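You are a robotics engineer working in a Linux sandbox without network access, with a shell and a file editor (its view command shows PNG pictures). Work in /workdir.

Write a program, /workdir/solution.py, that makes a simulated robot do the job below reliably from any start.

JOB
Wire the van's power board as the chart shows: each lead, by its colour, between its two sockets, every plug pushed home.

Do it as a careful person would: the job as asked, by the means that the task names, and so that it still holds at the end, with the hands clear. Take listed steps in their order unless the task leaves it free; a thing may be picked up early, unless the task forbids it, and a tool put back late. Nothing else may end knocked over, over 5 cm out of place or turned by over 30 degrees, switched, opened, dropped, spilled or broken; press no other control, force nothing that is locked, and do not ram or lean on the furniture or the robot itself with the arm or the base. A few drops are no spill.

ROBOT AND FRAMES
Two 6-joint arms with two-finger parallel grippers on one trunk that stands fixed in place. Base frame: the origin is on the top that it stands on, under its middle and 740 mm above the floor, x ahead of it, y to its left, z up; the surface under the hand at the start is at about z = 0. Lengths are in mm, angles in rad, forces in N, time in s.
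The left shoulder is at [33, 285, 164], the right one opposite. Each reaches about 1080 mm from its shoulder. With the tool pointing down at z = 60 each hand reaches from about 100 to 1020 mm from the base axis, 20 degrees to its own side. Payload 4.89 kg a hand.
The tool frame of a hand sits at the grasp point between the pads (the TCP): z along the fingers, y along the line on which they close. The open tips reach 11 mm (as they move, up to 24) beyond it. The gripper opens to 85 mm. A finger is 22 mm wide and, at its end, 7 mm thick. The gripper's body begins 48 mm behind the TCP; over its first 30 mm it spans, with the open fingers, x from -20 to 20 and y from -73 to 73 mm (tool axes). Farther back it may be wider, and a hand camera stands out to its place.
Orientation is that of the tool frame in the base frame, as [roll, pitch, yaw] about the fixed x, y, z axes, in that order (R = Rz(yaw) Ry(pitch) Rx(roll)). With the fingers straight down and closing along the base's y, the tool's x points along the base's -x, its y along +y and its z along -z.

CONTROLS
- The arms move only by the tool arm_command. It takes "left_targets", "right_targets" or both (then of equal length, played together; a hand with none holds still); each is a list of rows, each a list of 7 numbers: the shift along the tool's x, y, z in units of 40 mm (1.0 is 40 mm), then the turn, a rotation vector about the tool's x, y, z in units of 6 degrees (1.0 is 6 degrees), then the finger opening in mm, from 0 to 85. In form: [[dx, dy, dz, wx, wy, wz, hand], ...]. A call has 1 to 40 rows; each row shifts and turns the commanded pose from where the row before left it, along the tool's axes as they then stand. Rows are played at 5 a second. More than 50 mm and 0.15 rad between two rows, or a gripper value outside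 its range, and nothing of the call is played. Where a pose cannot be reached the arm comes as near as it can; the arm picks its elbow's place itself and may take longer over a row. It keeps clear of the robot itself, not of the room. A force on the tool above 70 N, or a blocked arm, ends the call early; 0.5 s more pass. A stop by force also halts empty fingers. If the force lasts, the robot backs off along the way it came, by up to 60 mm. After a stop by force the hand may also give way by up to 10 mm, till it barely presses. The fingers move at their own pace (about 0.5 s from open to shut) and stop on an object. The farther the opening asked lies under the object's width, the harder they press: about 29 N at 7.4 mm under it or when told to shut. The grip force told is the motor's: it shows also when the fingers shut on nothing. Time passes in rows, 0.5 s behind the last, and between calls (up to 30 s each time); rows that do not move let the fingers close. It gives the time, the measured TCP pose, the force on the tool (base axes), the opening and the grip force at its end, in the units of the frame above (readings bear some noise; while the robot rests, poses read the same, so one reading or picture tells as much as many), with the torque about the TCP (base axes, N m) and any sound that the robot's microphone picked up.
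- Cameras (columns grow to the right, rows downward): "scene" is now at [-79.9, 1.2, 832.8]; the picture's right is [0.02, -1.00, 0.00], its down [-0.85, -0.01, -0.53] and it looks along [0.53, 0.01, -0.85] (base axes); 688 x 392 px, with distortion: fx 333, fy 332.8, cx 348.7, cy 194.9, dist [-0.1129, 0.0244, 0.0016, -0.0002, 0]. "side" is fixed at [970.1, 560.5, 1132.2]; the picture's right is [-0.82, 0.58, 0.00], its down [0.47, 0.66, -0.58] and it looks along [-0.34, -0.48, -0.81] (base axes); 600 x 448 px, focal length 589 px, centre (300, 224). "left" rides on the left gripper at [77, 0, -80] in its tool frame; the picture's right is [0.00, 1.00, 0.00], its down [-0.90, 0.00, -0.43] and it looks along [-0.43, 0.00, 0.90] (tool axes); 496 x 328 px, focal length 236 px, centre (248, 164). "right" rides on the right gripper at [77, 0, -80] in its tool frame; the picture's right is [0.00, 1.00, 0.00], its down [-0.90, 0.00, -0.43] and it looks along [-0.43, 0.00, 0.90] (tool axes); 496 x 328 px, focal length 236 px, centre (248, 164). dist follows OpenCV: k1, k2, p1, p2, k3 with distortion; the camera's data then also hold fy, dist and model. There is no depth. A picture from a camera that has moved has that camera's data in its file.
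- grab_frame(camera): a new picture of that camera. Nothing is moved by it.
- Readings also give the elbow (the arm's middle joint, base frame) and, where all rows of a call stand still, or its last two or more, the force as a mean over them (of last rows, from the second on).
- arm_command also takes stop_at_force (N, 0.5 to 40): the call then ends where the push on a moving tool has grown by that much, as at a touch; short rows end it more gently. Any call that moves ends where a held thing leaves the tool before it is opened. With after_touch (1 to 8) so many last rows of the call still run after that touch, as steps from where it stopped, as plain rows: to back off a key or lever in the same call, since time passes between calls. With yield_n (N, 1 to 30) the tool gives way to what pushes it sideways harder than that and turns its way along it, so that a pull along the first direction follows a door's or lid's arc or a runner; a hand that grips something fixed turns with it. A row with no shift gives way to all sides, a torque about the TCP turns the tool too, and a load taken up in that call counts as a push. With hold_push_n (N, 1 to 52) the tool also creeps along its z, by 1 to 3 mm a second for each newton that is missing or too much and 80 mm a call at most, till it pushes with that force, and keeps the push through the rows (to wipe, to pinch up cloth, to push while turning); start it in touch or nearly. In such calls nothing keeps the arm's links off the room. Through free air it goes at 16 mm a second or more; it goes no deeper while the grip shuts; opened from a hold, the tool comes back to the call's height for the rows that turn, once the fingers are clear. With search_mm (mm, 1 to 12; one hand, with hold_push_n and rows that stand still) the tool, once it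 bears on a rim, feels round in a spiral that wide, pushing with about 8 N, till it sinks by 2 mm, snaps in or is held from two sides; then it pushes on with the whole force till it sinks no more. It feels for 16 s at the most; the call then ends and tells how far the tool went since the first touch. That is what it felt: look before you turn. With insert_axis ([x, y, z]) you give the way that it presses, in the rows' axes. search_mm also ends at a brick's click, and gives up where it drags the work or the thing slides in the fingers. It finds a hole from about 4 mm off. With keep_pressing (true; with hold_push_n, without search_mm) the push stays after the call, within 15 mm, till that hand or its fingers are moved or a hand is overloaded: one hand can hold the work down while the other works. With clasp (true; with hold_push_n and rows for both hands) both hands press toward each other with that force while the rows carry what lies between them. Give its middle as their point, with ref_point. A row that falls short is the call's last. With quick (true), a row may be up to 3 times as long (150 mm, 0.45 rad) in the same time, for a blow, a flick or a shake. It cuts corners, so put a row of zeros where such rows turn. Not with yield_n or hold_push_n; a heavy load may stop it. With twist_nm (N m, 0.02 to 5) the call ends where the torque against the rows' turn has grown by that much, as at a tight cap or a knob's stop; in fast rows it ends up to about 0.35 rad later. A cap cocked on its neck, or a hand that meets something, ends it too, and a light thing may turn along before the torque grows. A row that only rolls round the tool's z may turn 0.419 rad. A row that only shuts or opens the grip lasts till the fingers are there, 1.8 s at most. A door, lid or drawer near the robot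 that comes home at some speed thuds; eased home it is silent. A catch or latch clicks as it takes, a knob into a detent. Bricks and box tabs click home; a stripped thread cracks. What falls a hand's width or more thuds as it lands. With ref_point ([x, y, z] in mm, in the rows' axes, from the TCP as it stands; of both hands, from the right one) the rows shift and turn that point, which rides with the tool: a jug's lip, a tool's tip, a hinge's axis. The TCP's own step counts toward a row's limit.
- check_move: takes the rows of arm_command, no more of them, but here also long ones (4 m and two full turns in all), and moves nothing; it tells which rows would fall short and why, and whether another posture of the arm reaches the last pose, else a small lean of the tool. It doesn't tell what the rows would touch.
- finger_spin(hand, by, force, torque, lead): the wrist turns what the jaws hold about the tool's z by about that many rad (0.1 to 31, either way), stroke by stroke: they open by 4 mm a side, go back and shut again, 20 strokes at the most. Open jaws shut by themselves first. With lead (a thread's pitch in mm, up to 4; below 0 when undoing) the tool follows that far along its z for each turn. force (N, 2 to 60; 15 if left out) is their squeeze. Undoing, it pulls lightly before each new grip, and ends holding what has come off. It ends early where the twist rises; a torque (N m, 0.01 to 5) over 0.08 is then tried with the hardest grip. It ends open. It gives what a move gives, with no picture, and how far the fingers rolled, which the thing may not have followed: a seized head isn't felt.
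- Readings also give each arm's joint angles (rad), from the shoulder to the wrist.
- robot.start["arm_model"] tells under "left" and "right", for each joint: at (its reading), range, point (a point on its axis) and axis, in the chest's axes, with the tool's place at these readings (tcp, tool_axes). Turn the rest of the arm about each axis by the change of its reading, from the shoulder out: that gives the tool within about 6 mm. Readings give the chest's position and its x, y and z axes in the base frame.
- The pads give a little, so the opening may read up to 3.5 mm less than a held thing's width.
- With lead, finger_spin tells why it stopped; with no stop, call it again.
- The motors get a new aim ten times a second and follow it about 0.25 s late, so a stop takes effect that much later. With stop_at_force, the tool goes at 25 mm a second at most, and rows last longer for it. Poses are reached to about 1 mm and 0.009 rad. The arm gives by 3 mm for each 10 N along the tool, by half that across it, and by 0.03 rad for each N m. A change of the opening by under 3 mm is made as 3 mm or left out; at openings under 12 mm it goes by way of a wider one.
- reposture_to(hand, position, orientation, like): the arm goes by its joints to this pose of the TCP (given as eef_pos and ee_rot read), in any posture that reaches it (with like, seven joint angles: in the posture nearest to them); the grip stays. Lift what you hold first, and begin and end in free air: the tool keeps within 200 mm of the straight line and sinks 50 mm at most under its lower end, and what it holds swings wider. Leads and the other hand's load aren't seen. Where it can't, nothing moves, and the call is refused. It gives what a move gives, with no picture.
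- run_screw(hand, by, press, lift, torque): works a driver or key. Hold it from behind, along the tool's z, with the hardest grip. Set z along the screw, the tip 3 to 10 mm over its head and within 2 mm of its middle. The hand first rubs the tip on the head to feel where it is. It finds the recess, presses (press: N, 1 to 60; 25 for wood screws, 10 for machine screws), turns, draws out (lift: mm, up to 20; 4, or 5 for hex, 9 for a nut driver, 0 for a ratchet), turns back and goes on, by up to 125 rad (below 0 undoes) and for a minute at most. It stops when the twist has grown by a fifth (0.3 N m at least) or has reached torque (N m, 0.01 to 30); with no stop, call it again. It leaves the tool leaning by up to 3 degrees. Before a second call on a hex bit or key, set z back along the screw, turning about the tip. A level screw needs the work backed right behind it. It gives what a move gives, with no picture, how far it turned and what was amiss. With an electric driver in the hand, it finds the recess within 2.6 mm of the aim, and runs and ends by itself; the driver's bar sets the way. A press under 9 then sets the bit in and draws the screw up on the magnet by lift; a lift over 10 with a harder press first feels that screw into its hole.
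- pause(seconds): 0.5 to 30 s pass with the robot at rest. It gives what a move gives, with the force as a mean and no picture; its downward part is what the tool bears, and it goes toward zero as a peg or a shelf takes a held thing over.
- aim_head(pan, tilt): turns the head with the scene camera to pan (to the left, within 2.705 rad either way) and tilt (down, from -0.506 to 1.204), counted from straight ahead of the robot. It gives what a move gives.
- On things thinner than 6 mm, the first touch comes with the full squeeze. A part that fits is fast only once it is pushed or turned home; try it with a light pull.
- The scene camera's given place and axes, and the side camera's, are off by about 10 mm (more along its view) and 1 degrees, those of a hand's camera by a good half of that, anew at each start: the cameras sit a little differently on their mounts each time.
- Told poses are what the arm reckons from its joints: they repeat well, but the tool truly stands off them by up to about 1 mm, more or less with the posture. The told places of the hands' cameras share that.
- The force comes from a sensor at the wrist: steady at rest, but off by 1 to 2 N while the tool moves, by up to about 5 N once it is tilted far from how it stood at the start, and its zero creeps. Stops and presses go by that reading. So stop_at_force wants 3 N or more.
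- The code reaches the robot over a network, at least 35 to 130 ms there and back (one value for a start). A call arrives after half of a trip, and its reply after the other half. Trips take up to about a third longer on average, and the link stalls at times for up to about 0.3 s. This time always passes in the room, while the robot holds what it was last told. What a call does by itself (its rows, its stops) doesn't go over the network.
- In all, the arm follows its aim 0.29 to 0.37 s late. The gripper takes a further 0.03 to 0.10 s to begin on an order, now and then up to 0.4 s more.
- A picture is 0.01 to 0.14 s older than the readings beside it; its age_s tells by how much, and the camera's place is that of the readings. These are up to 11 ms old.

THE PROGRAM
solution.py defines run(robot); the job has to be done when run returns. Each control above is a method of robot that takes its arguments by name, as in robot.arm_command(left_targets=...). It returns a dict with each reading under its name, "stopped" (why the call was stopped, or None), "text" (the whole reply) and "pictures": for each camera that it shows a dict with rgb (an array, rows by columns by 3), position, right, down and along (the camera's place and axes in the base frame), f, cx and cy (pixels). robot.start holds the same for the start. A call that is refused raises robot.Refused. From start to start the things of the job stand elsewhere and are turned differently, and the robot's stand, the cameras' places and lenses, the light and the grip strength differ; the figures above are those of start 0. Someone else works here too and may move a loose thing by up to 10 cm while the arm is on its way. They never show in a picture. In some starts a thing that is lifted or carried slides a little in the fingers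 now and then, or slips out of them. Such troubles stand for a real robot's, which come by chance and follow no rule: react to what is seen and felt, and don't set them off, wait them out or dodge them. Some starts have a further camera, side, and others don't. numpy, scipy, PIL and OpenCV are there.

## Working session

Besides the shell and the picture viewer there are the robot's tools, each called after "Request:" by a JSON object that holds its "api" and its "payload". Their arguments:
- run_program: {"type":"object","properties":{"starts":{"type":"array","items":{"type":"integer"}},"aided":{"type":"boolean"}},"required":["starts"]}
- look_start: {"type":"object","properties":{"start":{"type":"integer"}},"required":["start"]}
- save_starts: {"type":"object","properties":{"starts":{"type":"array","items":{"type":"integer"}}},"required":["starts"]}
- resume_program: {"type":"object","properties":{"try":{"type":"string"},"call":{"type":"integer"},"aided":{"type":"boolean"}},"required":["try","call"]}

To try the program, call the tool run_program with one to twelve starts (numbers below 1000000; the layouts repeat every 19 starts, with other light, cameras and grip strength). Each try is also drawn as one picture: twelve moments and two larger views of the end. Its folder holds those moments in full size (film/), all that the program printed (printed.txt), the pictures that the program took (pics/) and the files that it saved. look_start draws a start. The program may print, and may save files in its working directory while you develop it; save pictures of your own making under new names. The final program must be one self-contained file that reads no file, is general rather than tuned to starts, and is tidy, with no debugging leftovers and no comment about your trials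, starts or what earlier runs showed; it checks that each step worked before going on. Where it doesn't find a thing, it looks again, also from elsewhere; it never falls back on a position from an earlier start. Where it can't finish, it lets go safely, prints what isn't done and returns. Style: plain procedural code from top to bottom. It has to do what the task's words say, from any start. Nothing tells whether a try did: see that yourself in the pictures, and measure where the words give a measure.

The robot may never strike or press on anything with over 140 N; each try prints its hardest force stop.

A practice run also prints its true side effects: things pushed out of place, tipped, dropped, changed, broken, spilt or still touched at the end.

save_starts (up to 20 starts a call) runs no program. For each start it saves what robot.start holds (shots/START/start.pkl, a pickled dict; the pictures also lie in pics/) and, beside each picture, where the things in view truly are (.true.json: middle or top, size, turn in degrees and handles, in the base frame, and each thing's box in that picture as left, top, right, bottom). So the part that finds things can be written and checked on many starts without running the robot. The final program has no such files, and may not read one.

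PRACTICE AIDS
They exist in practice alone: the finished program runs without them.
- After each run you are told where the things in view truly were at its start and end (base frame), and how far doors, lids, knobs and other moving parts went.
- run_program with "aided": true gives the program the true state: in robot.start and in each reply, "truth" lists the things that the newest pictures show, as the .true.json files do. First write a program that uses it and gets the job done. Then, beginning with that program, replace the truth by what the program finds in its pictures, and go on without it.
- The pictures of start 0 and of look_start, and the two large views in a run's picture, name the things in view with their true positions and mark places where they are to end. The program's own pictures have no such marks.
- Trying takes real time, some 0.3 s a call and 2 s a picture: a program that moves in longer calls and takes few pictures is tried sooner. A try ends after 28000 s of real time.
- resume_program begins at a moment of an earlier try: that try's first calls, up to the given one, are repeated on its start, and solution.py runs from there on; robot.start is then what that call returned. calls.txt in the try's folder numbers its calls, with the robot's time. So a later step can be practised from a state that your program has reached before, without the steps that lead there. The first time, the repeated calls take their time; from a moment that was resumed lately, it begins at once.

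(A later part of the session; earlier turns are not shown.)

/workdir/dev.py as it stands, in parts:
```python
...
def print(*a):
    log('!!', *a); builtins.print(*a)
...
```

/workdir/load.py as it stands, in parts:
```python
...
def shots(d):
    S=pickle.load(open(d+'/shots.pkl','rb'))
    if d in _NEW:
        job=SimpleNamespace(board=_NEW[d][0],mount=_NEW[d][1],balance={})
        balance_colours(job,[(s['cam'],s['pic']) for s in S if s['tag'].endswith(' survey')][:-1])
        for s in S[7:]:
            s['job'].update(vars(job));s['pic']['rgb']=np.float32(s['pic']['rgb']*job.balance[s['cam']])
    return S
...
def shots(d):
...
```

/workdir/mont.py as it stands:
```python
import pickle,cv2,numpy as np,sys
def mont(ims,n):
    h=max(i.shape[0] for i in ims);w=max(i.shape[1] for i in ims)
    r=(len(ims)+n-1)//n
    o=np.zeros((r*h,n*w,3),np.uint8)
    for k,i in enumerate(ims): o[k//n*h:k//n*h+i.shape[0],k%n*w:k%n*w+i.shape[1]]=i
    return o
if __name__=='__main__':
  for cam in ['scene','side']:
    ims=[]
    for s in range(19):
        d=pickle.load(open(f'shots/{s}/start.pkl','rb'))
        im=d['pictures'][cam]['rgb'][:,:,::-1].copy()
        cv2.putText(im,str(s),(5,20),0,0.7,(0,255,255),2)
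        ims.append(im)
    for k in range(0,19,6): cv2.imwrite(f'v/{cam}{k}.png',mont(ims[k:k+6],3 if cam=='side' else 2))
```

Request:
{"api": "run_program", "payload": {"starts": [200,201,202,203,204,205,206,207,208,209,210,211], "aided": true}}

```text
start 200: the program ran to its end; ended at 1374 s after 690 calls; force stops 0; side effects: none; picture: runs/034_start200/film.png
truly, at the start (base frame, mm): red lead middle [524.0, 268.0, 3.0]; red plug middle [554.0, 164.0, 7.0], turned 4.0 degrees; red plug middle [510.0, 160.0, 7.0], turned -175.0 degrees; yellow lead middle [341.0, 299.0, 3.0]; yellow plug middle [347.0, 190.0, 7.0], turned 172.0 degrees; yellow plug middle [304.0, 197.0, 7.0], turned -9.0 degrees; orange lead middle [584.0, -389.0, 3.0]; orange plug middle [605.0, -283.0, 7.0], turned -179.0 degrees; orange plug middle [561.0, -283.0, 7.0], turned -1.0 degrees; white lead middle [627.0, 310.0, 3.0]; white plug middle [659.0, 206.0, 7.0], turned 5.0 degrees; white plug middle [615.0, 202.0, 7.0], turned -173.0 degrees; green lead middle [350.0, -399.0, 3.0]; green plug middle [387.0, -297.0, 7.0], turned -9.0 degrees; green plug middle [343.0, -290.0, 7.0], turned 173.0 degrees; blue lead middle [493.0, -420.0, 3.0]
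truly, at the end (base frame, mm): red lead middle [452.0, -146.0, 108.0]; red plug middle [375.0, -155.0, 82.0], turned 72.0 degrees; red plug middle [429.0, -76.0, 57.0], turned -58.0 degrees; yellow lead middle [437.0, -167.0, 92.0]; yellow plug middle [525.0, -147.0, 55.0], turned -62.0 degrees; yellow plug middle [434.0, -155.0, 83.0], turned 83.0 degrees; orange lead middle [470.0, 34.0, 64.0]; orange plug middle [453.0, 44.0, 55.0], turned 54.0 degrees; orange plug middle [429.0, -24.0, 57.0], turned -9.0 degrees; white lead middle [402.0, -51.0, 79.0]; white plug middle [377.0, 44.0, 55.0], turned -61.0 degrees; white plug middle [489.0, -76.0, 57.0], turned 81.0 degrees; green lead middle [564.0, 32.0, 71.0]; green plug middle [604.0, 43.0, 58.0], turned 51.0 degrees; green plug middle [490.0, -24.0, 57.0], turned -10.0 degrees; blue lead middle [494.0, -18.0, 82.0]
blue lead: the hanging plug has moved
All leads are wired.

start 201: the program ran to its end; ended at 1218 s after 616 calls; force stops 0; side effects: none; picture: runs/034_start201/film.png
truly, at the start (base frame, mm): red lead middle [534.0, 282.0, 3.0]; red plug middle [549.0, 174.0, 7.0], turned -5.0 degrees; red plug middle [505.0, 177.0, 7.0], turned 177.0 degrees; yellow lead middle [373.0, 316.0, 3.0]; yellow plug middle [398.0, 210.0, 7.0], turned -178.0 degrees; yellow plug middle [354.0, 209.0, 7.0], turned 1.0 degrees; orange lead middle [609.0, -396.0, 3.0]; orange plug middle [621.0, -288.0, 7.0], turned -174.0 degrees; orange plug middle [577.0, -292.0, 7.0], turned 4.0 degrees; white lead middle [675.0, 287.0, 3.0]; white plug middle [661.0, 179.0, 7.0], turned 161.0 degrees; white plug middle [620.0, 194.0, 7.0], turned 161.0 degrees; green lead middle [401.0, -414.0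, 3.0]; green plug middle [397.0, -305.0, 7.0], turned 13.0 degrees; green plug middle [354.0, -315.0, 7.0], turned -165.0 degrees; blue lead middle [494.0, -398.0, 3.0]
truly, at the end (base frame, mm): red lead middle [453.0, -147.0, 98.0]; red plug middle [375.0, -156.0, 82.0], turned 48.0 degrees; red plug middle [429.0, -76.0, 57.0], turned -57.0 degrees; yellow lead middle [498.0, -196.0, 83.0]; yellow plug middle [433.0, -156.0, 82.0], turned 42.0 degrees; yellow plug middle [525.0, -147.0, 55.0], turned -60.0 degrees; orange lead middle [497.0, 5.0, 75.0]; orange plug middle [453.0, 44.0, 55.0], turned 126.0 degrees; orange plug middle [428.0, -24.0, 57.0], turned -122.0 degrees; white lead middle [399.0, -50.0, 77.0]; white plug middle [377.0, 44.0, 55.0], turned -81.0 degrees; white plug middle [489.0, -76.0, 57.0], turned 81.0 degrees; green lead middle [583.0, -22.0, 74.0]; green plug middle [605.0, 44.0, 55.0], turned 130.0 degrees; green plug middle [489.0, -24.0, 57.0], turned -120.0 degrees; blue lead middle [505.0, 11.0, 89.0]
All leads are wired.

start 202: the program ran to its end; ended at 1201 s after 588 calls; force stops 0; side effects: none; picture: runs/034_start202/film.png
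truly, at the start (base frame, mm): red lead middle [541.0, 411.0, 3.0]; red plug middle [573.0, 307.0, 7.0], turned 5.0 degrees; red plug middle [529.0, 303.0, 7.0], turned -174.0 degrees; yellow lead middle [373.0, 388.0, 3.0]; yellow plug middle [385.0, 280.0, 7.0], turned 175.0 degrees; yellow plug middle [341.0, 284.0, 7.0], turned -6.0 degrees; orange lead middle [611.0, -325.0, 3.0]; orange plug middle [628.0, -217.0, 7.0], turned -176.0 degrees; orange plug middle [584.0, -220.0, 7.0], turned 2.0 degrees; white lead middle [653.0, 370.0, 3.0]; white plug middle [657.0, 261.0, 7.0], turned -11.0 degrees; white plug middle [613.0, 269.0, 7.0], turned 172.0 degrees; green lead middle [343.0, -286.0, 3.0]; green plug middle [414.0, -204.0, 7.0], turned -30.0 degrees; green plug middle [376.0, -182.0, 7.0], turned 152.0 degrees; blue lead middle [479.0, -301.0, 3.0]
truly, at the end (base frame, mm): red lead middle [366.0, -18.0, 70.0]; red plug middle [429.0, 24.0, 57.0], turned -60.0 degrees; red plug middle [375.0, -56.0, 82.0], turned 83.0 degrees; yellow lead middle [499.0, -101.0, 92.0]; yellow plug middle [433.0, -56.0, 82.0], turned 34.0 degrees; yellow plug middle [525.0, -47.0, 55.0], turned -60.0 degrees; orange lead middle [500.0, 91.0, 98.0]; orange plug middle [453.0, 144.0, 55.0], turned 138.0 degrees; orange plug middle [429.0, 76.0, 57.0], turned -121.0 degrees; white lead middle [402.0, 49.0, 78.0]; white plug middle [377.0, 144.0, 55.0], turned -61.0 degrees; white plug middle [489.0, 24.0, 57.0], turned 80.0 degrees; green lead middle [528.0, 149.0, 74.0]; green plug middle [489.0, 76.0, 57.0], turned -141.0 degrees; green plug middle [605.0, 144.0, 55.0], turned 99.0 degrees; blue lead middle [592.0, 89.0, 72.0]
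All leads are wired.

start 203: the program ran to its end; ended at 1436 s after 773 calls; force stops 0; side effects: none; picture: runs/034_start203/film.png
truly, at the start (base frame, mm): red lead middle [528.0, 228.0, 3.0]; red plug middle [561.0, 125.0, 7.0], turned 6.0 degrees; red plug middle [517.0, 120.0, 7.0], turned -173.0 degrees; yellow lead middle [309.0, 205.0, 3.0]; yellow plug middle [357.0, 108.0, 7.0], turned -165.0 degrees; yellow plug middle [314.0, 97.0, 7.0], turned 14.0 degrees; orange lead middle [559.0, -518.0, 3.0]; orange plug middle [606.0, -421.0, 7.0], turned 165.0 degrees; orange plug middle [564.0, -408.0, 7.0], turned 173.0 degrees; white lead middle [625.0, 187.0, 3.0]; white plug middle [663.0, 85.0, 7.0], turned 8.0 degrees; white plug middle [619.0, 79.0, 7.0], turned -170.0 degrees; green lead middle [438.0, -527.0, 4.0]; green plug middle [430.0, -420.0, 7.0], turned -167.0 degrees; green plug middle [389.0, -428.0, 7.0], turned -165.0 degrees; blue lead middle [492.0, -510.0, 4.0]
truly, at the end (base frame, mm): red lead middle [449.0, -247.0, 93.0]; red plug middle [375.0, -256.0, 82.0], turned 62.0 degrees; red plug middle [429.0, -176.0, 57.0], turned -59.0 degrees; yellow lead middle [480.0, -296.0, 77.0]; yellow plug middle [433.0, -255.0, 82.0], turned 38.0 degrees; yellow plug middle [525.0, -247.0, 55.0], turned -160.0 degrees; orange lead middle [408.0, -101.0, 63.0]; orange plug middle [453.0, -56.0, 55.0], turned -142.0 degrees; orange plug middle [429.0, -123.0, 57.0], turned 140.0 degrees; white lead middle [469.0, -98.0, 127.0]; white plug middle [489.0, -176.0, 57.0], turned 36.0 degrees; white plug middle [377.0, -56.0, 55.0], turned -58.0 degrees; green lead middle [582.0, -89.0, 65.0]; green plug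 middle [605.0, -56.0, 55.0], turned 139.0 degrees; green plug middle [489.0, -124.0, 57.0], turned -55.0 degrees; blue lead middle [551.0, -98.0, 72.0]
orange lead: a plug slipped out of the fingers
All leads are wired.

start 204: the program ran to its end; ended at 1129 s after 561 calls; force stops 0; side effects: none; picture: runs/034_start204/film.png
truly, at the start (base frame, mm): red lead middle [531.0, 329.0, 3.0]; red plug middle [559.0, 224.0, 7.0], turned 3.0 degrees; red plug middle [515.0, 222.0, 7.0], turned -176.0 degrees; yellow lead middle [360.0, 325.0, 3.0]; yellow plug middle [344.0, 218.0, 7.0], turned 160.0 degrees; yellow plug middle [303.0, 233.0, 7.0], turned -21.0 degrees; orange lead middle [591.0, -334.0, 3.0]; orange plug middle [637.0, -235.0, 7.0], turned 167.0 degrees; orange plug middle [594.0, -225.0, 7.0], turned -14.0 degrees; white lead middle [623.0, 343.0, 3.0]; white plug middle [642.0, 236.0, 7.0], turned -2.0 degrees; white plug middle [598.0, 238.0, 7.0], turned -179.0 degrees; green lead middle [380.0, -331.0, 3.0]; green plug middle [354.0, -226.0, 7.0], turned 25.0 degrees; green plug middle [314.0, -244.0, 7.0], turned -153.0 degrees; blue lead middle [501.0, -375.0, 3.0]
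truly, at the end (base frame, mm): red lead middle [457.0, -89.0, 112.0]; red plug middle [375.0, -106.0, 82.0], turned 50.0 degrees; red plug middle [429.0, -26.0, 57.0], turned -59.0 degrees; yellow lead middle [440.0, -126.0, 91.0]; yellow plug middle [524.0, -97.0, 55.0], turned -63.0 degrees; yellow plug middle [433.0, -106.0, 82.0], turned 82.0 degrees; orange lead middle [499.0, 56.0, 75.0]; orange plug middle [453.0, 94.0, 55.0], turned 123.0 degrees; orange plug middle [429.0, 26.0, 57.0], turned -121.0 degrees; white lead middle [476.0, 59.0, 114.0]; white plug middle [489.0, -26.0, 57.0], turned 60.0 degrees; white plug middle [377.0, 94.0, 55.0], turned -59.0 degrees; green lead middle [590.0, 29.0, 79.0]; green plug middle [605.0, 94.0, 55.0], turned 134.0 degrees; green plug middle [489.0, 26.0, 57.0], turned -122.0 degrees; blue lead middle [493.0, 52.0, 92.0]
All leads are wired.

start 205: the program ran to its end; ended at 1134 s after 572 calls; force stops 0; side effects: none; picture: runs/034_start205/film.png
truly, at the start (base frame, mm): red lead middle [557.0, 307.0, 3.0]; red plug middle [568.0, 199.0, 7.0], turned -6.0 degrees; red plug middle [524.0, 203.0, 7.0], turned 175.0 degrees; yellow lead middle [393.0, 324.0, 3.0]; yellow plug middle [395.0, 214.0, 7.0], turned 173.0 degrees; yellow plug middle [352.0, 224.0, 7.0], turned -11.0 degrees; orange lead middle [657.0, -364.0, 3.0]; orange plug middle [677.0, -258.0, 7.0], turned -179.0 degrees; orange plug middle [633.0, -258.0, 7.0], turned 0.0 degrees; white lead middle [676.0, 308.0, 3.0]; white plug middle [664.0, 200.0, 7.0], turned 162.0 degrees; white plug middle [622.0, 214.0, 7.0], turned 162.0 degrees; green lead middle [369.0, -416.0, 3.0]; green plug middle [409.0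, -315.0, 7.0], turned -10.0 degrees; green plug middle [365.0, -308.0, 7.0], turned 172.0 degrees; blue lead middle [531.0, -410.0, 3.0]
truly, at the end (base frame, mm): red lead middle [460.0, -134.0, 104.0]; red plug middle [375.0, -156.0, 82.0], turned 38.0 degrees; red plug middle [429.0, -76.0, 57.0], turned -36.0 degrees; yellow lead middle [440.0, -177.0, 92.0]; yellow plug middle [525.0, -147.0, 55.0], turned -61.0 degrees; yellow plug middle [433.0, -156.0, 82.0], turned 83.0 degrees; orange lead middle [502.0, 6.0, 93.0]; orange plug middle [453.0, 44.0, 55.0], turned 138.0 degrees; orange plug middle [429.0, -24.0, 57.0], turned -122.0 degrees; white lead middle [401.0, -50.0, 76.0]; white plug middle [377.0, 44.0, 55.0], turned -76.0 degrees; white plug middle [489.0, -76.0, 57.0], turned 80.0 degrees; green lead middle [527.0, 50.0, 74.0]; green plug middle [489.0, -24.0, 57.0], turned -138.0 degrees; green plug middle [605.0, 44.0, 55.0], turned 96.0 degrees; blue lead middle [594.0, -9.0, 75.0]
All leads are wired.

start 206: the program ran to its end; ended at 1280 s after 619 calls; force stops 0; side effects: none; picture: runs/034_start206/film.png
truly, at the start (base frame, mm): red lead middle [552.0, 282.0, 3.0]; red plug middle [554.0, 173.0, 7.0], turned -11.0 degrees; red plug middle [510.0, 181.0, 7.0], turned 170.0 degrees; yellow lead middle [241.0, 243.0, 3.0]; yellow plug middle [302.0, 153.0, 7.0], turned -158.0 degrees; yellow plug middle [261.0, 136.0, 7.0], turned 21.0 degrees; orange lead middle [523.0, -396.0, 3.0]; orange plug middle [601.0, -319.0, 7.0], turned 150.0 degrees; orange plug middle [562.0, -295.0, 7.0], turned -35.0 degrees; white lead middle [647.0, 330.0, 3.0]; white plug middle [630.0, 222.0, 7.0], turned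 -21.0 degrees; white plug middle [589.0, 238.0, 7.0], turned 161.0 degrees; green lead middle [359.0, -411.0, 3.0]; green plug middle [406.0, -313.0, 7.0], turned -14.0 degrees; green plug middle [363.0, -302.0, 7.0], turned 168.0 degrees; blue lead middle [501.0, -442.0, 4.0]
truly, at the end (base frame, mm): red lead middle [368.0, -135.0, 72.0]; red plug middle [429.0, -76.0, 57.0], turned -63.0 degrees; red plug middle [375.0, -156.0, 82.0], turned 122.0 degrees; yellow lead middle [455.0, -183.0, 84.0]; yellow plug middle [525.0, -147.0, 55.0], turned 5.0 degrees; yellow plug middle [433.0, -156.0, 82.0], turned 93.0 degrees; orange lead middle [491.0, 24.0, 78.0]; orange plug middle [453.0, 44.0, 55.0], turned 88.0 degrees; orange plug middle [428.0, -24.0, 57.0], turned -51.0 degrees; white lead middle [400.0, -51.0, 79.0]; white plug middle [377.0, 44.0, 55.0], turned -64.0 degrees; white plug middle [489.0, -76.0, 57.0], turned 81.0 degrees; green lead middle [519.0, 47.0, 75.0]; green plug middle [489.0, -24.0, 57.0], turned -142.0 degrees; green plug middle [605.0, 44.0, 55.0], turned 55.0 degrees; blue lead middle [486.0, -18.0, 89.0]
All leads are wired.

start 207: the program ran to its end; ended at 1392 s after 721 calls; force stops 0; side effects: none; picture: runs/034_start207/film.png
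truly, at the start (base frame, mm): red lead middle [537.0, 254.0, 3.0]; red plug middle [570.0, 150.0, 7.0], turned 5.0 degrees; red plug middle [527.0, 146.0, 7.0], turned -173.0 degrees; yellow lead middle [381.0, 264.0, 3.0]; yellow plug middle [375.0, 155.0, 7.0], turned 165.0 degrees; yellow plug middle [332.0, 167.0, 7.0], turned -16.0 degrees; orange lead middle [602.0, -423.0, 3.0]; orange plug middle [651.0, -326.0, 7.0], turned 165.0 degrees; orange plug middle [609.0, -314.0, 7.0], turned -16.0 degrees; white lead middle [677.0, 236.0, 3.0]; white plug middle [665.0, 128.0, 7.0], turned 162.0 degrees; white plug middle [623.0, 142.0, 7.0], turned 162.0 degrees; green lead middle [313.0, -438.0, 3.0]; green plug middle [373.0, -347.0, 7.0], turned -22.0 degrees; green plug middle [332.0, -330.0, 7.0], turned 160.0 degrees; blue lead middle [479.0, -440.0, 3.0]
truly, at the end (base frame, mm): red lead middle [450.0, -197.0, 96.0]; red plug middle [375.0, -206.0, 82.0], turned 69.0 degrees; red plug middle [429.0, -126.0, 57.0], turned -59.0 degrees; yellow lead middle [503.0, -243.0, 81.0]; yellow plug middle [433.0, -206.0, 82.0], turned 42.0 degrees; yellow plug middle [525.0, -197.0, 55.0], turned -43.0 degrees; orange lead middle [477.0, -11.0, 76.0]; orange plug middle [453.0, -6.0, 55.0], turned 53.0 degrees; orange plug middle [429.0, -73.0, 57.0], turned -12.0 degrees; white lead middle [407.0, -101.0, 74.0]; white plug middle [377.0, -6.0, 55.0], turned -59.0 degrees; white plug middle [489.0, -126.0, 57.0], turned 83.0 degrees; green lead middle [527.0, -7.0, 73.0]; green plug middle [489.0, -74.0, 57.0], turned -143.0 degrees; green plug middle [605.0, -6.0, 55.0], turned 43.0 degrees; blue lead middle [565.0, -30.0, 88.0]
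blue lead: the plug is no longer where it was
blue lead: the plug is no longer where it was
blue lead: the plug is no longer where it was
All leads are wired.

start 208: the program ran to its end; ended at 1220 s after 613 calls; force stops 0; side effects: none; picture: runs/034_start208/film.png
truly, at the start (base frame, mm): red lead middle [567.0, 400.0, 3.0]; red plug middle [557.0, 292.0, 7.0], turned -18.0 degrees; red plug middle [515.0, 305.0, 7.0], turned 164.0 degrees; yellow lead middle [330.0, 368.0, 3.0]; yellow plug middle [354.0, 262.0, 7.0], turned -178.0 degrees; yellow plug middle [310.0, 261.0, 7.0], turned 0.0 degrees; orange lead middle [664.0, -285.0, 3.0]; orange plug middle [622.0, -185.0, 7.0], turned 34.0 degrees; orange plug middle [586.0, -209.0, 7.0], turned 34.0 degrees; white lead middle [657.0, 413.0, 3.0]; white plug middle [651.0, 304.0, 7.0], turned -15.0 degrees; white plug middle [609.0, 315.0, 7.0], turned 167.0 degrees; green lead middle [431.0, -310.0, 3.0]; green plug middle [420.0, -201.0, 7.0], turned 17.0 degrees; green plug middle [378.0, -214.0, 7.0], turned -161.0 degrees; blue lead middle [526.0, -303.0, 3.0]
truly, at the end (base frame, mm): red lead middle [448.0, -41.0, 110.0]; red plug middle [375.0, -56.0, 82.0], turned 95.0 degrees; red plug middle [429.0, 24.0, 57.0], turned -59.0 degrees; yellow lead middle [444.0, -83.0, 93.0]; yellow plug middle [525.0, -47.0, 55.0], turned -61.0 degrees; yellow plug middle [433.0, -55.0, 82.0], turned 103.0 degrees; orange lead middle [409.0, 145.0, 75.0]; orange plug middle [429.0, 76.0, 57.0], turned -141.0 degrees; orange plug middle [453.0, 144.0, 55.0], turned 99.0 degrees; white lead middle [471.0, 105.0, 125.0]; white plug middle [489.0, 24.0, 57.0], turned 46.0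 degrees; white plug middle [377.0, 144.0, 55.0], turned -58.0 degrees; green lead middle [524.0, 152.0, 73.0]; green plug middle [489.0, 76.0, 57.0], turned -120.0 degrees; green plug middle [605.0, 144.0, 55.0], turned 97.0 degrees; blue lead middle [493.0, 87.0, 77.0]
All leads are wired.

start 209: the program ran to its end; ended at 1228 s after 616 calls; force stops 0; side effects: none; picture: runs/034_start209/film.png
truly, at the start (base frame, mm): red lead middle [526.0, 311.0, 3.0]; red plug middle [566.0, 210.0, 7.0], turned 9.0 degrees; red plug middle [523.0, 202.0, 7.0], turned -169.0 degrees; yellow lead middle [375.0, 296.0, 3.0]; yellow plug middle [393.0, 188.0, 7.0], turned 178.0 degrees; yellow plug middle [349.0, 190.0, 7.0], turned -3.0 degrees; orange lead middle [605.0, -420.0, 3.0]; orange plug middle [609.0, -312.0, 7.0], turned -170.0 degrees; orange plug middle [565.0, -319.0, 7.0], turned 9.0 degrees; white lead middle [637.0, 325.0, 3.0]; white plug middle [663.0, 219.0, 7.0], turned 1.0 degrees; white plug middle [619.0, 218.0, 7.0], turned -176.0 degrees; green lead middle [354.0, -380.0, 3.0]; green plug middle [342.0, -272.0, 7.0], turned 18.0 degrees; green plug middle [300.0, -286.0, 7.0], turned -160.0 degrees; blue lead middle [454.0, -422.0, 3.0]
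truly, at the end (base frame, mm): red lead middle [459.0, -136.0, 102.0]; red plug middle [375.0, -156.0, 82.0], turned 55.0 degrees; red plug middle [429.0, -76.0, 57.0], turned -58.0 degrees; yellow lead middle [440.0, -177.0, 92.0]; yellow plug middle [524.0, -147.0, 55.0], turned -60.0 degrees; yellow plug middle [433.0, -156.0, 82.0], turned 84.0 degrees; orange lead middle [394.0, 34.0, 74.0]; orange plug middle [429.0, -24.0, 57.0], turned -120.0 degrees; orange plug middle [453.0, 44.0, 55.0], turned 99.0 degrees; white lead middle [405.0, -51.0, 74.0]; white plug middle [377.0, 44.0, 55.0], turned -60.0 degrees; white plug middle [489.0, -76.0, 57.0], turned 81.0 degrees; green lead middle [525.0, 51.0, 74.0]; green plug middle [489.0, -24.0, 57.0], turned -121.0 degrees; green plug middle [605.0, 44.0, 55.0], turned 98.0 degrees; blue lead middle [592.0, -11.0, 70.0]
All leads are wired.

start 210: the program ran to its end; ended at 1129 s after 569 calls; force stops 0; side effects: none; picture: runs/034_start210/film.png
truly, at the start (base frame, mm): red lead middle [571.0, 295.0, 3.0]; red plug middle [561.0, 187.0, 7.0], turned -18.0 degrees; red plug middle [519.0, 199.0, 7.0], turned 164.0 degrees; yellow lead middle [356.0, 267.0, 3.0]; yellow plug middle [391.0, 164.0, 7.0], turned -173.0 degrees; yellow plug middle [347.0, 159.0, 7.0], turned 6.0 degrees; orange lead middle [609.0, -407.0, 3.0]; orange plug middle [654.0, -308.0, 7.0], turned 168.0 degrees; orange plug middle [611.0, -298.0, 7.0], turned -14.0 degrees; white lead middle [676.0, 305.0, 3.0]; white plug middle [649.0, 199.0, 7.0], turned 154.0 degrees; white plug middle [610.0, 219.0, 7.0], turned 154.0 degrees; green lead middle [301.0, -393.0, 3.0]; green plug middle [380.0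, -319.0, 7.0], turned -36.0 degrees; green plug middle [345.0, -293.0, 7.0], turned 146.0 degrees; blue lead middle [465.0, -422.0, 3.0]
truly, at the end (base frame, mm): red lead middle [460.0, -136.0, 102.0]; red plug middle [375.0, -156.0, 82.0], turned 50.0 degrees; red plug middle [429.0, -76.0, 57.0], turned -58.0 degrees; yellow lead middle [440.0, -177.0, 92.0]; yellow plug middle [525.0, -147.0, 55.0], turned -61.0 degrees; yellow plug middle [433.0, -156.0, 82.0], turned 83.0 degrees; orange lead middle [394.0, 34.0, 74.0]; orange plug middle [429.0, -24.0, 57.0], turned -119.0 degrees; orange plug middle [453.0, 44.0, 55.0], turned 99.0 degrees; white lead middle [401.0, -50.0, 79.0]; white plug middle [377.0, 44.0, 55.0], turned -57.0 degrees; white plug middle [489.0, -76.0, 57.0], turned 81.0 degrees; green lead middle [528.0, 44.0, 75.0]; green plug middle [489.0, -24.0, 57.0], turned 174.0 degrees; green plug middle [605.0, 44.0, 55.0], turned 101.0 degrees; blue lead middle [493.0, -11.0, 76.0]
All leads are wired.

start 211: the program ran to its end; ended at 1179 s after 595 calls; force stops 0; side effects: none; picture: runs/034_start211/film.png
truly, at the start (base frame, mm): red lead middle [545.0, 321.0, 3.0]; red plug middle [567.0, 214.0, 7.0], turned -1.0 degrees; red plug middle [523.0, 214.0, 7.0], turned -179.0 degrees; yellow lead middle [345.0, 299.0, 3.0]; yellow plug middle [356.0, 196.0, 7.0], turned -5.0 degrees; yellow plug middle [316.0, 189.0, 7.0], turned -10.0 degrees; orange lead middle [645.0, -406.0, 3.0]; orange plug middle [642.0, -298.0, 7.0], turned -166.0 degrees; orange plug middle [599.0, -307.0, 7.0], turned 12.0 degrees; white lead middle [618.0, 327.0, 3.0]; white plug middle [663.0, 228.0, 7.0], turned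 12.0 degrees; white plug middle [620.0, 219.0, 7.0], turned -166.0 degrees; green lead middle [292.0, -387.0, 3.0]; green plug middle [354.0, -297.0, 7.0], turned -23.0 degrees; green plug middle [313.0, -280.0, 7.0], turned 159.0 degrees; blue lead middle [474.0, -404.0, 3.0]
truly, at the end (base frame, mm): red lead middle [365.0, -116.0, 70.0]; red plug middle [429.0, -76.0, 57.0], turned -62.0 degrees; red plug middle [375.0, -155.0, 82.0], turned 82.0 degrees; yellow lead middle [438.0, -174.0, 91.0]; yellow plug middle [525.0, -147.0, 55.0], turned -81.0 degrees; yellow plug middle [433.0, -155.0, 82.0], turned 83.0 degrees; orange lead middle [394.0, 35.0, 74.0]; orange plug middle [429.0, -24.0, 57.0], turned -121.0 degrees; orange plug middle [453.0, 44.0, 55.0], turned 99.0 degrees; white lead middle [477.0, 9.0, 118.0]; white plug middle [489.0, -76.0, 57.0], turned 58.0 degrees; white plug middle [378.0, 43.0, 55.0], turned -40.0 degrees; green lead middle [581.0, 12.0, 65.0]; green plug middle [605.0, 44.0, 55.0], turned 128.0 degrees; green plug middle [489.0, -24.0, 57.0], turned -53.0 degrees; blue lead middle [501.0, -18.0, 76.0]
All leads are wired.
```

```bash
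cd /workdir && cat lg.py; grep -n "PHONE" runs/034_start200/log.txt; awk '/plug_in green .* PHONE/{f=1} f{print; n++} n>60{exit}' runs/034_start200/log.txt | cut -c1-160
```

```text
import sys,re
L=open(sys.argv[1]+'/log.txt').read().splitlines()
a,b=(int(sys.argv[2]),int(sys.argv[3])) if len(sys.argv)>2 else (0,9999)
out=[];cur=None
for l in L:
    m=re.match(r'\[c(\d+) t(\d+)\] (.*)',l)
    if not m or not a<=int(m[1])<=b: continue
    t=m[3].strip()
    if t.startswith('push'):
        v=[float(x) for x in re.findall(r'-?\d+\.?\d*',t)]
        if cur is None: cur=len(out); out.append('    push')
        out[cur]+=f' {-v[2]:.1f}/{v[5]:.0f}'; last=v
    elif t.startswith('heard') and cur is not None: out[cur]+=' '+t[7:]
    else:
        if cur is not None: out[cur]+=f' lat {last[0]},{last[1]} Flat {last[3]},{last[4]}'
        cur=None
        if 'measure_grip' in t or 'STOP stopped in row 5' in t: continue
        out.append(f'c{m[1]} '+re.sub(r'\s+',' ',t)[:140])
print('\n'.join(out))
72:[c161 t330] plug_in green left PHONE shot 34
89:[c188 t371] press_on_shoulder green left PHONE shot 36
[c161 t330] plug_in green left PHONE shot 34
[c163 t332]    true-believed grip left [ 0.8  0.2 -0.2] tilt 1 shot 34
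[c168 t341]    touch 3.9
[c172 t352] push [0.  0.  0.2] [0.  0.1 0.5]
[c173 t353] push [ 0.   0.  -1.1] [0.2 0.1 0.8]
[c174 t355] push [ 0.   0.  -2.6] [ 0.3 -1.3  1.5]
[c175 t356] push [ 0.   0.  -3.9] [ 0.5 -1.   3.6]
[c176 t357] push [ 0.   0.  -4.4] [ 0.1 -0.6  5. ]
[c177 t358] push [ 0.   0.  -5.2] [-0.3 -1.   6.4]
[c178 t359] push [ 0.   0.  -5.5] [-0.8 -0.8  9.5]
[c179 t361] push [ 0.   0.  -6.4] [-0.9 -0.6 10.8]
[c180 t362] push [ 0.   0.  -6.9] [-2.  -0.3 13.3]
[c181 t363] push [ 0.   0.  -7.2] [-0.9 -0.2 15.1]
[c182 t364] push [ 0.   0.  -7.6] [-1.2 -0.6 16.9]
[c183 t365] push [ 0.   0.  -8.2] [-1.9 -0.3 19.9]
[c187 t370]    in [-0.2 -0.  -4.2] w 13.1
[c187 t370]    depth 8.1 part way in
[c188 t371] press_on_shoulder green left PHONE shot 36
[c192 t377] push [ 0.1  0.1 -2.1] [ 0.1 -0.1 -0.5]
[c193 t378] push [ 0.1 -0.2 -4. ] [ 0.4 -0.1  0.6]
[c194 t379] push [ 0.2 -0.1 -5.4] [0.3 0.1 3.6]
[c195 t380] push [ 0.2 -0.2 -5.6] [0.7 0.5 7.9]
[c196 t382] push [ 0.4 -0.5 -5.8] [ 0.5  0.4 12.1]
[c197 t383] push [ 1.2 -0.4 -6. ] [ 0.4 -0.2 15.9]
[c198 t384] push [ 0.6  0.2 -6.5] [ 0.1  0.  22.1]
[c200 t390] push [-0.3 -0.4 -8. ] [-0.8 -1.5 22.7]
[c202 t396] push [ 0.5 -0.9 -8.4] [-2.3 -2.6 26.5]
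[c204 t402] push [ 0.1 -1.  -8.8] [-4.  -2.7 33.9]
[c205 t402]    heard: snap
[c206 t409] push [-0.3 -1.1 -9.5] [-1.7 -3.7 31.6]
[c207 t410] push [-0.6 -1.3 -9.5] [-0.6 -1.5 31.4]
[c208 t411]    gain 0.8
[c210 t415]    S home
[c213 t425] pick_up yellow shot 37
[c216 t436]    plugs [303.4 196.6] s0.79 c0.00 [347.  190.1] s0.79 c0.00
[c222 t444]    grasp left width 14.1 29.9 at [346.7 190.2  10.5] [-98.1  60. ] err [-1.   1.1 -0.8] [-0.3 -0.3 -0.3]
[c223 t455] take_free_plug yellow shot 39
[c230 t475]    hangs [ 8.6  0.1 -0.4] [-0.   3.2] [72.4 73.5]
[c234 t481]    grasp right width 12.7 30.5 at [497.5 200.6 209.3] [270. -33.] err [-0.6 -1.4  1.5] [-0.   0.1 -0. ]
[c235 t485] plug_in yellow left SOLAR shot 42
[c237 t488]    true-believed grip left [0.2 0.5 0.1] tilt 0 shot 42
[c238 t488]    true-believed grip right [-1.   0.3 -0.5] tilt 0 shot 43
[c242 t497]    touch 0.4
[c246 t508] push [0.  0.  0.4] [-0.2  0.   0.1]
[c247 t510] push [ 0.   0.  -0.9] [-0.6  0.1  2.1]
[c248 t511] push [ 0.   0.  -1.8] [-0.5  0.   3.9]
[c249 t512] push [ 0.   0.  -2.7] [-0.9  0.5  5.1]
[c250 t513] push [ 0.   0.  -2.9] [-1.5  0.7  6.5]
[c251 t514] push [ 0.   0.  -3.9] [-1.8  0.8  8.1]
[c252 t516] push [ 0.   0.  -4.1] [-0.1  0.7  9.1]
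[c253 t517] push [ 0.  0. -5.] [ 0.2  0.5 12.4]
[c254 t518] push [ 0.   0.  -5.5] [-0.3  0.9 14. ]
[c255 t518]    heard: snap
[c255 t519] push [ 0.   0.  -9.2] [ 1.1 -0.5 11. ]
[c256 t520] push [ 0.   0.  -9.4] [-1.4  0.6 12.6]
[c257 t521]    gain 3.8
[c257 t521]    in [-0.2  0.1 -8.8] w 14.1
[c257 t521]    depth 9.3 home
[c261 t533] plug_in yellow right CHARGE shot 45
[c263 t535]    true-believed grip right [ 0.1 -0.2 -0.6] tilt 2 shot 45
[c268 t545]    touch -0.1
```

```bash
cd /workdir && cat feet.py zs.py drop.py; grep -h "gain" runs/034*/log.txt | awk '{print $NF}' | sort -n | uniq -c | tr '\n' ';'
```

```text
# feet.py 'glob' [cols]: close-ups of plug feet after release -> v/a.png
exec(open('load.py').read())
def feet(pats):
  for d in sorted(sum((glob.glob(p) for p in pats.split()),[])):
    for s in shots(d):
        if not s['tag'].endswith('plug_in'): continue
        job=SimpleNamespace(**s['job']);v=view_of(s['pic'],job.mount[s['cam']]);job.reading=s['last']
        n=min(job.plugged,key=lambda n:np.linalg.norm(on_board(job,SOCKETS[n])-job.pose[s['cam']][:3]));P=on_board(job,SOCKETS[n])
        dz=[t['centre'][2]-SOCKETS[n][2]-15-(SOCKETS[n][2]>60) for t in s['truth'] or [] if 'plug' in t['name'] and np.linalg.norm((t['centre']-P)[:2])<8]
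        yield d,s,job,v,n,P,dz
if __name__=='__main__' and sys.argv[0]=='feet.py':
    ims=[];cols=int(sys.argv[2]);k=min(5,1800/cols/56)
    for d,s,job,v,n,P,dz in feet(sys.argv[1]):
        c=project(v,P)
        im=cv2.resize(cv2.getRectSubPix(v.rgb[:,:,::-1].copy(),(56,50),(float(c[0]),float(c[1])+4)),None,fx=k,fy=k,interpolation=cv2.INTER_CUBIC)
        im=(255*(im[::-1,::-1]/255.)**.7).astype(np.uint8);cv2.putText(im,f"{d[6:8]}_{d[14:]} {n[:3]} {dz and int(dz[0])}",(2,11),0,.4,(0,255,255),1);ims.append(im)
    cv2.imwrite('v/a.png',mont(ims,cols))
# when did plugged plugs leave their seats (truth)
exec(open('load.py').read())
for d in sorted(glob.glob(sys.argv[1])):
    S=pickle.load(open(d+'/shots.pkl','rb'));last={};o=[]
    for i,s in enumerate(S):
        job=SimpleNamespace(**s['job'])
        for n,c in job.plugged.items():
            for t in s['truth'] or []:
                if t['name']==c+' plug' and np.linalg.norm((t['centre']-on_board(job,SOCKETS[n]))[:2])<8:
                    dz=t['centre'][2]-SOCKETS[n][2]-15-(SOCKETS[n][2]>60);st=dz>=2 or t.get('tilt',0)>5
                    if st!=last.get(n,(False,0))[0]: o.append(f"{n} dz{dz:.0f} t{t.get('tilt')} c{last.get(n,(0,0))[1]}-{s['call']}")
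                    last[n]=(st,s['call'])
    print(d[5:],' | '.join(o))
import re,glob,sys,numpy as np
for pat in sys.argv[1:]:
  o=[];rb=[]
  for f in sorted(glob.glob(f'/workdir/runs/{pat}*/log.txt')):
    T=open(f).read()
    for blk in re.split(r'(?=\[c\d+ t\d+\] plug_in)',T)[1:]:
        if 'heard: snap' not in blk: continue
        a,b=blk.split('heard: snap',1)
        P=lambda s:[-float(x) for x in re.findall(r'push \[\s*\S+\s+\S+\s+(\S+?)\s*\]',s)]
        b=re.split(r'unplug|pick_up',b)[0]
        if P(a) and P(b): o.append((round(P(b)[-1]-P(a)[-1],1),f.split('/')[3][9:],blk.split()[5],'S'*('press_on' in a)))
    rb+=[round(-float(m[1])-float(m[2]),1) for m in re.finditer(r'push \[\s*\S+\s+\S+\s+(\S+?)\s*\].*\n.*depth (\S+) False',T)]
  print(pat,len(o),*sorted(o)[:10]);print(sorted(rb)[-8:])
      1 0.8;      1 1.1;      1 1.3;      1 1.4;      1 1.5;      5 1.6;      6 1.7;      9 1.8;      5 1.9;      5 2.0;      5 2.1;      5 2.2;     14 2.3;      7 2.4;      2 2.5;      7 2.6;      1 2.7;      6 2.8;      4 2.9;      6 3.1;      1 3.2;      3 3.3;      3 3.4;      2 3.5;      7 3.6;     10 3.7;     12 3.8;      8 3.9;     11 4.0;      6 4.1;      4 4.2;      5 4.3;      1 4.5;      1 7.6;      1 10.1;      1 11.4;
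```

```bash
cd /workdir && python zs.py 'runs/034*'; python feet.py 'runs/034_start200' 5; python - <<'E'
exec(open('load.py').read())
S=shots('runs/034_start200')
for i,s in enumerate(S):
    for t in s['truth'] or []:
        if t['name']=='green plug' and t['centre'][0]>590: print(i,s['call'],t['centre'],t.get('tilt'),end='; ')
ims=[cv2.resize(S[i]['pic']['rgb'][:,:,::-1],None,fx=1.8,fy=1.8,interpolation=cv2.INTER_CUBIC) for i in (34,36,len(S)-2,len(S)-1)]
cv2.imwrite('v/b.png',mont(ims,2))
E
```

```text
034_start200 PHONE dz3 t4 c0-211
034_start201 
034_start202 
034_start203 
034_start204 
034_start205 
034_start206 
034_start207 
034_start208 
034_start209 
034_start210 
034_start211 
34 163 [605.0, 44.0, 260.0] 1; 35 164 [605.0, 44.0, 260.0] 1; 36 211 [604.0, 43.0, 58.0] 4; 37 216 [604.0, 43.0, 58.0] 4; 38 218 [604.0, 43.0, 58.0] 4; 39 228 [604.0, 43.0, 58.0] 4; 40 230 [604.0, 43.0, 58.0] 4; 41 232 [604.0, 43.0, 58.0] 4; 42 237 [604.0, 43.0, 58.0] 4; 43 238 [604.0, 43.0, 58.0] 4; 44 259 [604.0, 43.0, 58.0] 4; 45 263 [604.0, 43.0, 58.0] 4; 46 264 [604.0, 43.0, 58.0] 4; 47 302 [604.0, 43.0, 58.0] 4; 48 307 [604.0, 43.0, 58.0] 4; 49 309 [604.0, 43.0, 58.0] 4; 50 318 [604.0, 43.0, 58.0] 4; 51 320 [604.0, 43.0, 58.0] 4; 52 322 [604.0, 43.0, 58.0] 4; 53 331 [604.0, 43.0, 58.0] 4; 54 333 [604.0, 43.0, 58.0] 4; 55 335 [604.0, 43.0, 58.0] 4; 56 340 [604.0, 43.0, 58.0] 4; 57 341 [604.0, 43.0, 58.0] 4; 58 380 [604.0, 43.0, 58.0] 4; 59 384 [604.0, 43.0, 58.0] 4; 60 385 [604.0, 43.0, 58.0] 4; 61 405 [604.0, 43.0, 58.0] 4; 62 410 [604.0, 43.0, 58.0] 4; 63 412 [604.0, 43.0, 58.0] 4; 64 421 [604.0, 43.0, 58.0] 4; 65 423 [604.0, 43.0, 58.0] 4; 66 425 [604.0, 43.0, 58.0] 4; 67 434 [604.0, 43.0, 58.0] 4; 68 436 [604.0, 43.0, 58.0] 4; 69 438 [604.0, 43.0, 58.0] 4; 70 441 [604.0, 43.0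, 58.0] 4; 71 443 [604.0, 43.0, 58.0] 4; 72 445 [604.0, 43.0, 58.0] 4; 73 450 [604.0, 43.0, 58.0] 4; 74 451 [604.0, 43.0, 58.0] 4; 75 489 [604.0, 43.0, 58.0] 4; 76 493 [604.0, 43.0, 58.0] 4; 77 494 [604.0, 43.0, 58.0] 4; 78 533 [604.0, 43.0, 58.0] 3; 79 538 [604.0, 43.0, 58.0] 3; 80 540 [604.0, 43.0, 58.0] 3; 81 550 [604.0, 43.0, 58.0] 3; 82 552 [604.0, 43.0, 58.0] 3; 83 554 [604.0, 43.0, 58.0] 3; 84 559 [604.0, 43.0, 58.0] 3; 85 560 [604.0, 43.0, 58.0] 3; 86 581 [604.0, 43.0, 58.0] 3; 87 585 [604.0, 43.0, 58.0] 3; 88 586 [604.0, 43.0, 58.0] 3; 89 607 [604.0, 43.0, 58.0] 3; 90 612 [604.0, 43.0, 58.0] 3; 91 614 [604.0, 43.0, 58.0] 3; 92 624 [604.0, 43.0, 58.0] 3; 93 626 [604.0, 43.0, 58.0] 3; 94 628 [604.0, 43.0, 58.0] 3; 95 633 [604.0, 43.0, 58.0] 3; 96 634 [604.0, 43.0, 58.0] 3; 97 655 [604.0, 43.0, 58.0] 3; 98 659 [604.0, 43.0, 58.0] 3; 99 660 [604.0, 43.0, 58.0] 3; 100 681 [604.0, 43.0, 58.0] 3; 101 686 [604.0, 43.0, 58.0] 3; 102 689 [604.0, 43.0, 58.0] 3; /workdir/feet.py:16: RuntimeWarning: invalid value encountered in power
  im=(255*(im[::-1,::-1]/255.)**.7).astype(np.uint8);cv2.putText(im,f"{d[6:8]}_{d[14:]} {n[:3]} {dz and int(dz[0])}",(2,11),0,.4,(0,255,255),1);ims.append(im)
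/workdir/feet.py:16: RuntimeWarning: invalid value encountered in cast
  im=(255*(im[::-1,::-1]/255.)**.7).astype(np.uint8);cv2.putText(im,f"{d[6:8]}_{d[14:]} {n[:3]} {dz and int(dz[0])}",(2,11),0,.4,(0,255,255),1);ims.append(im)
```

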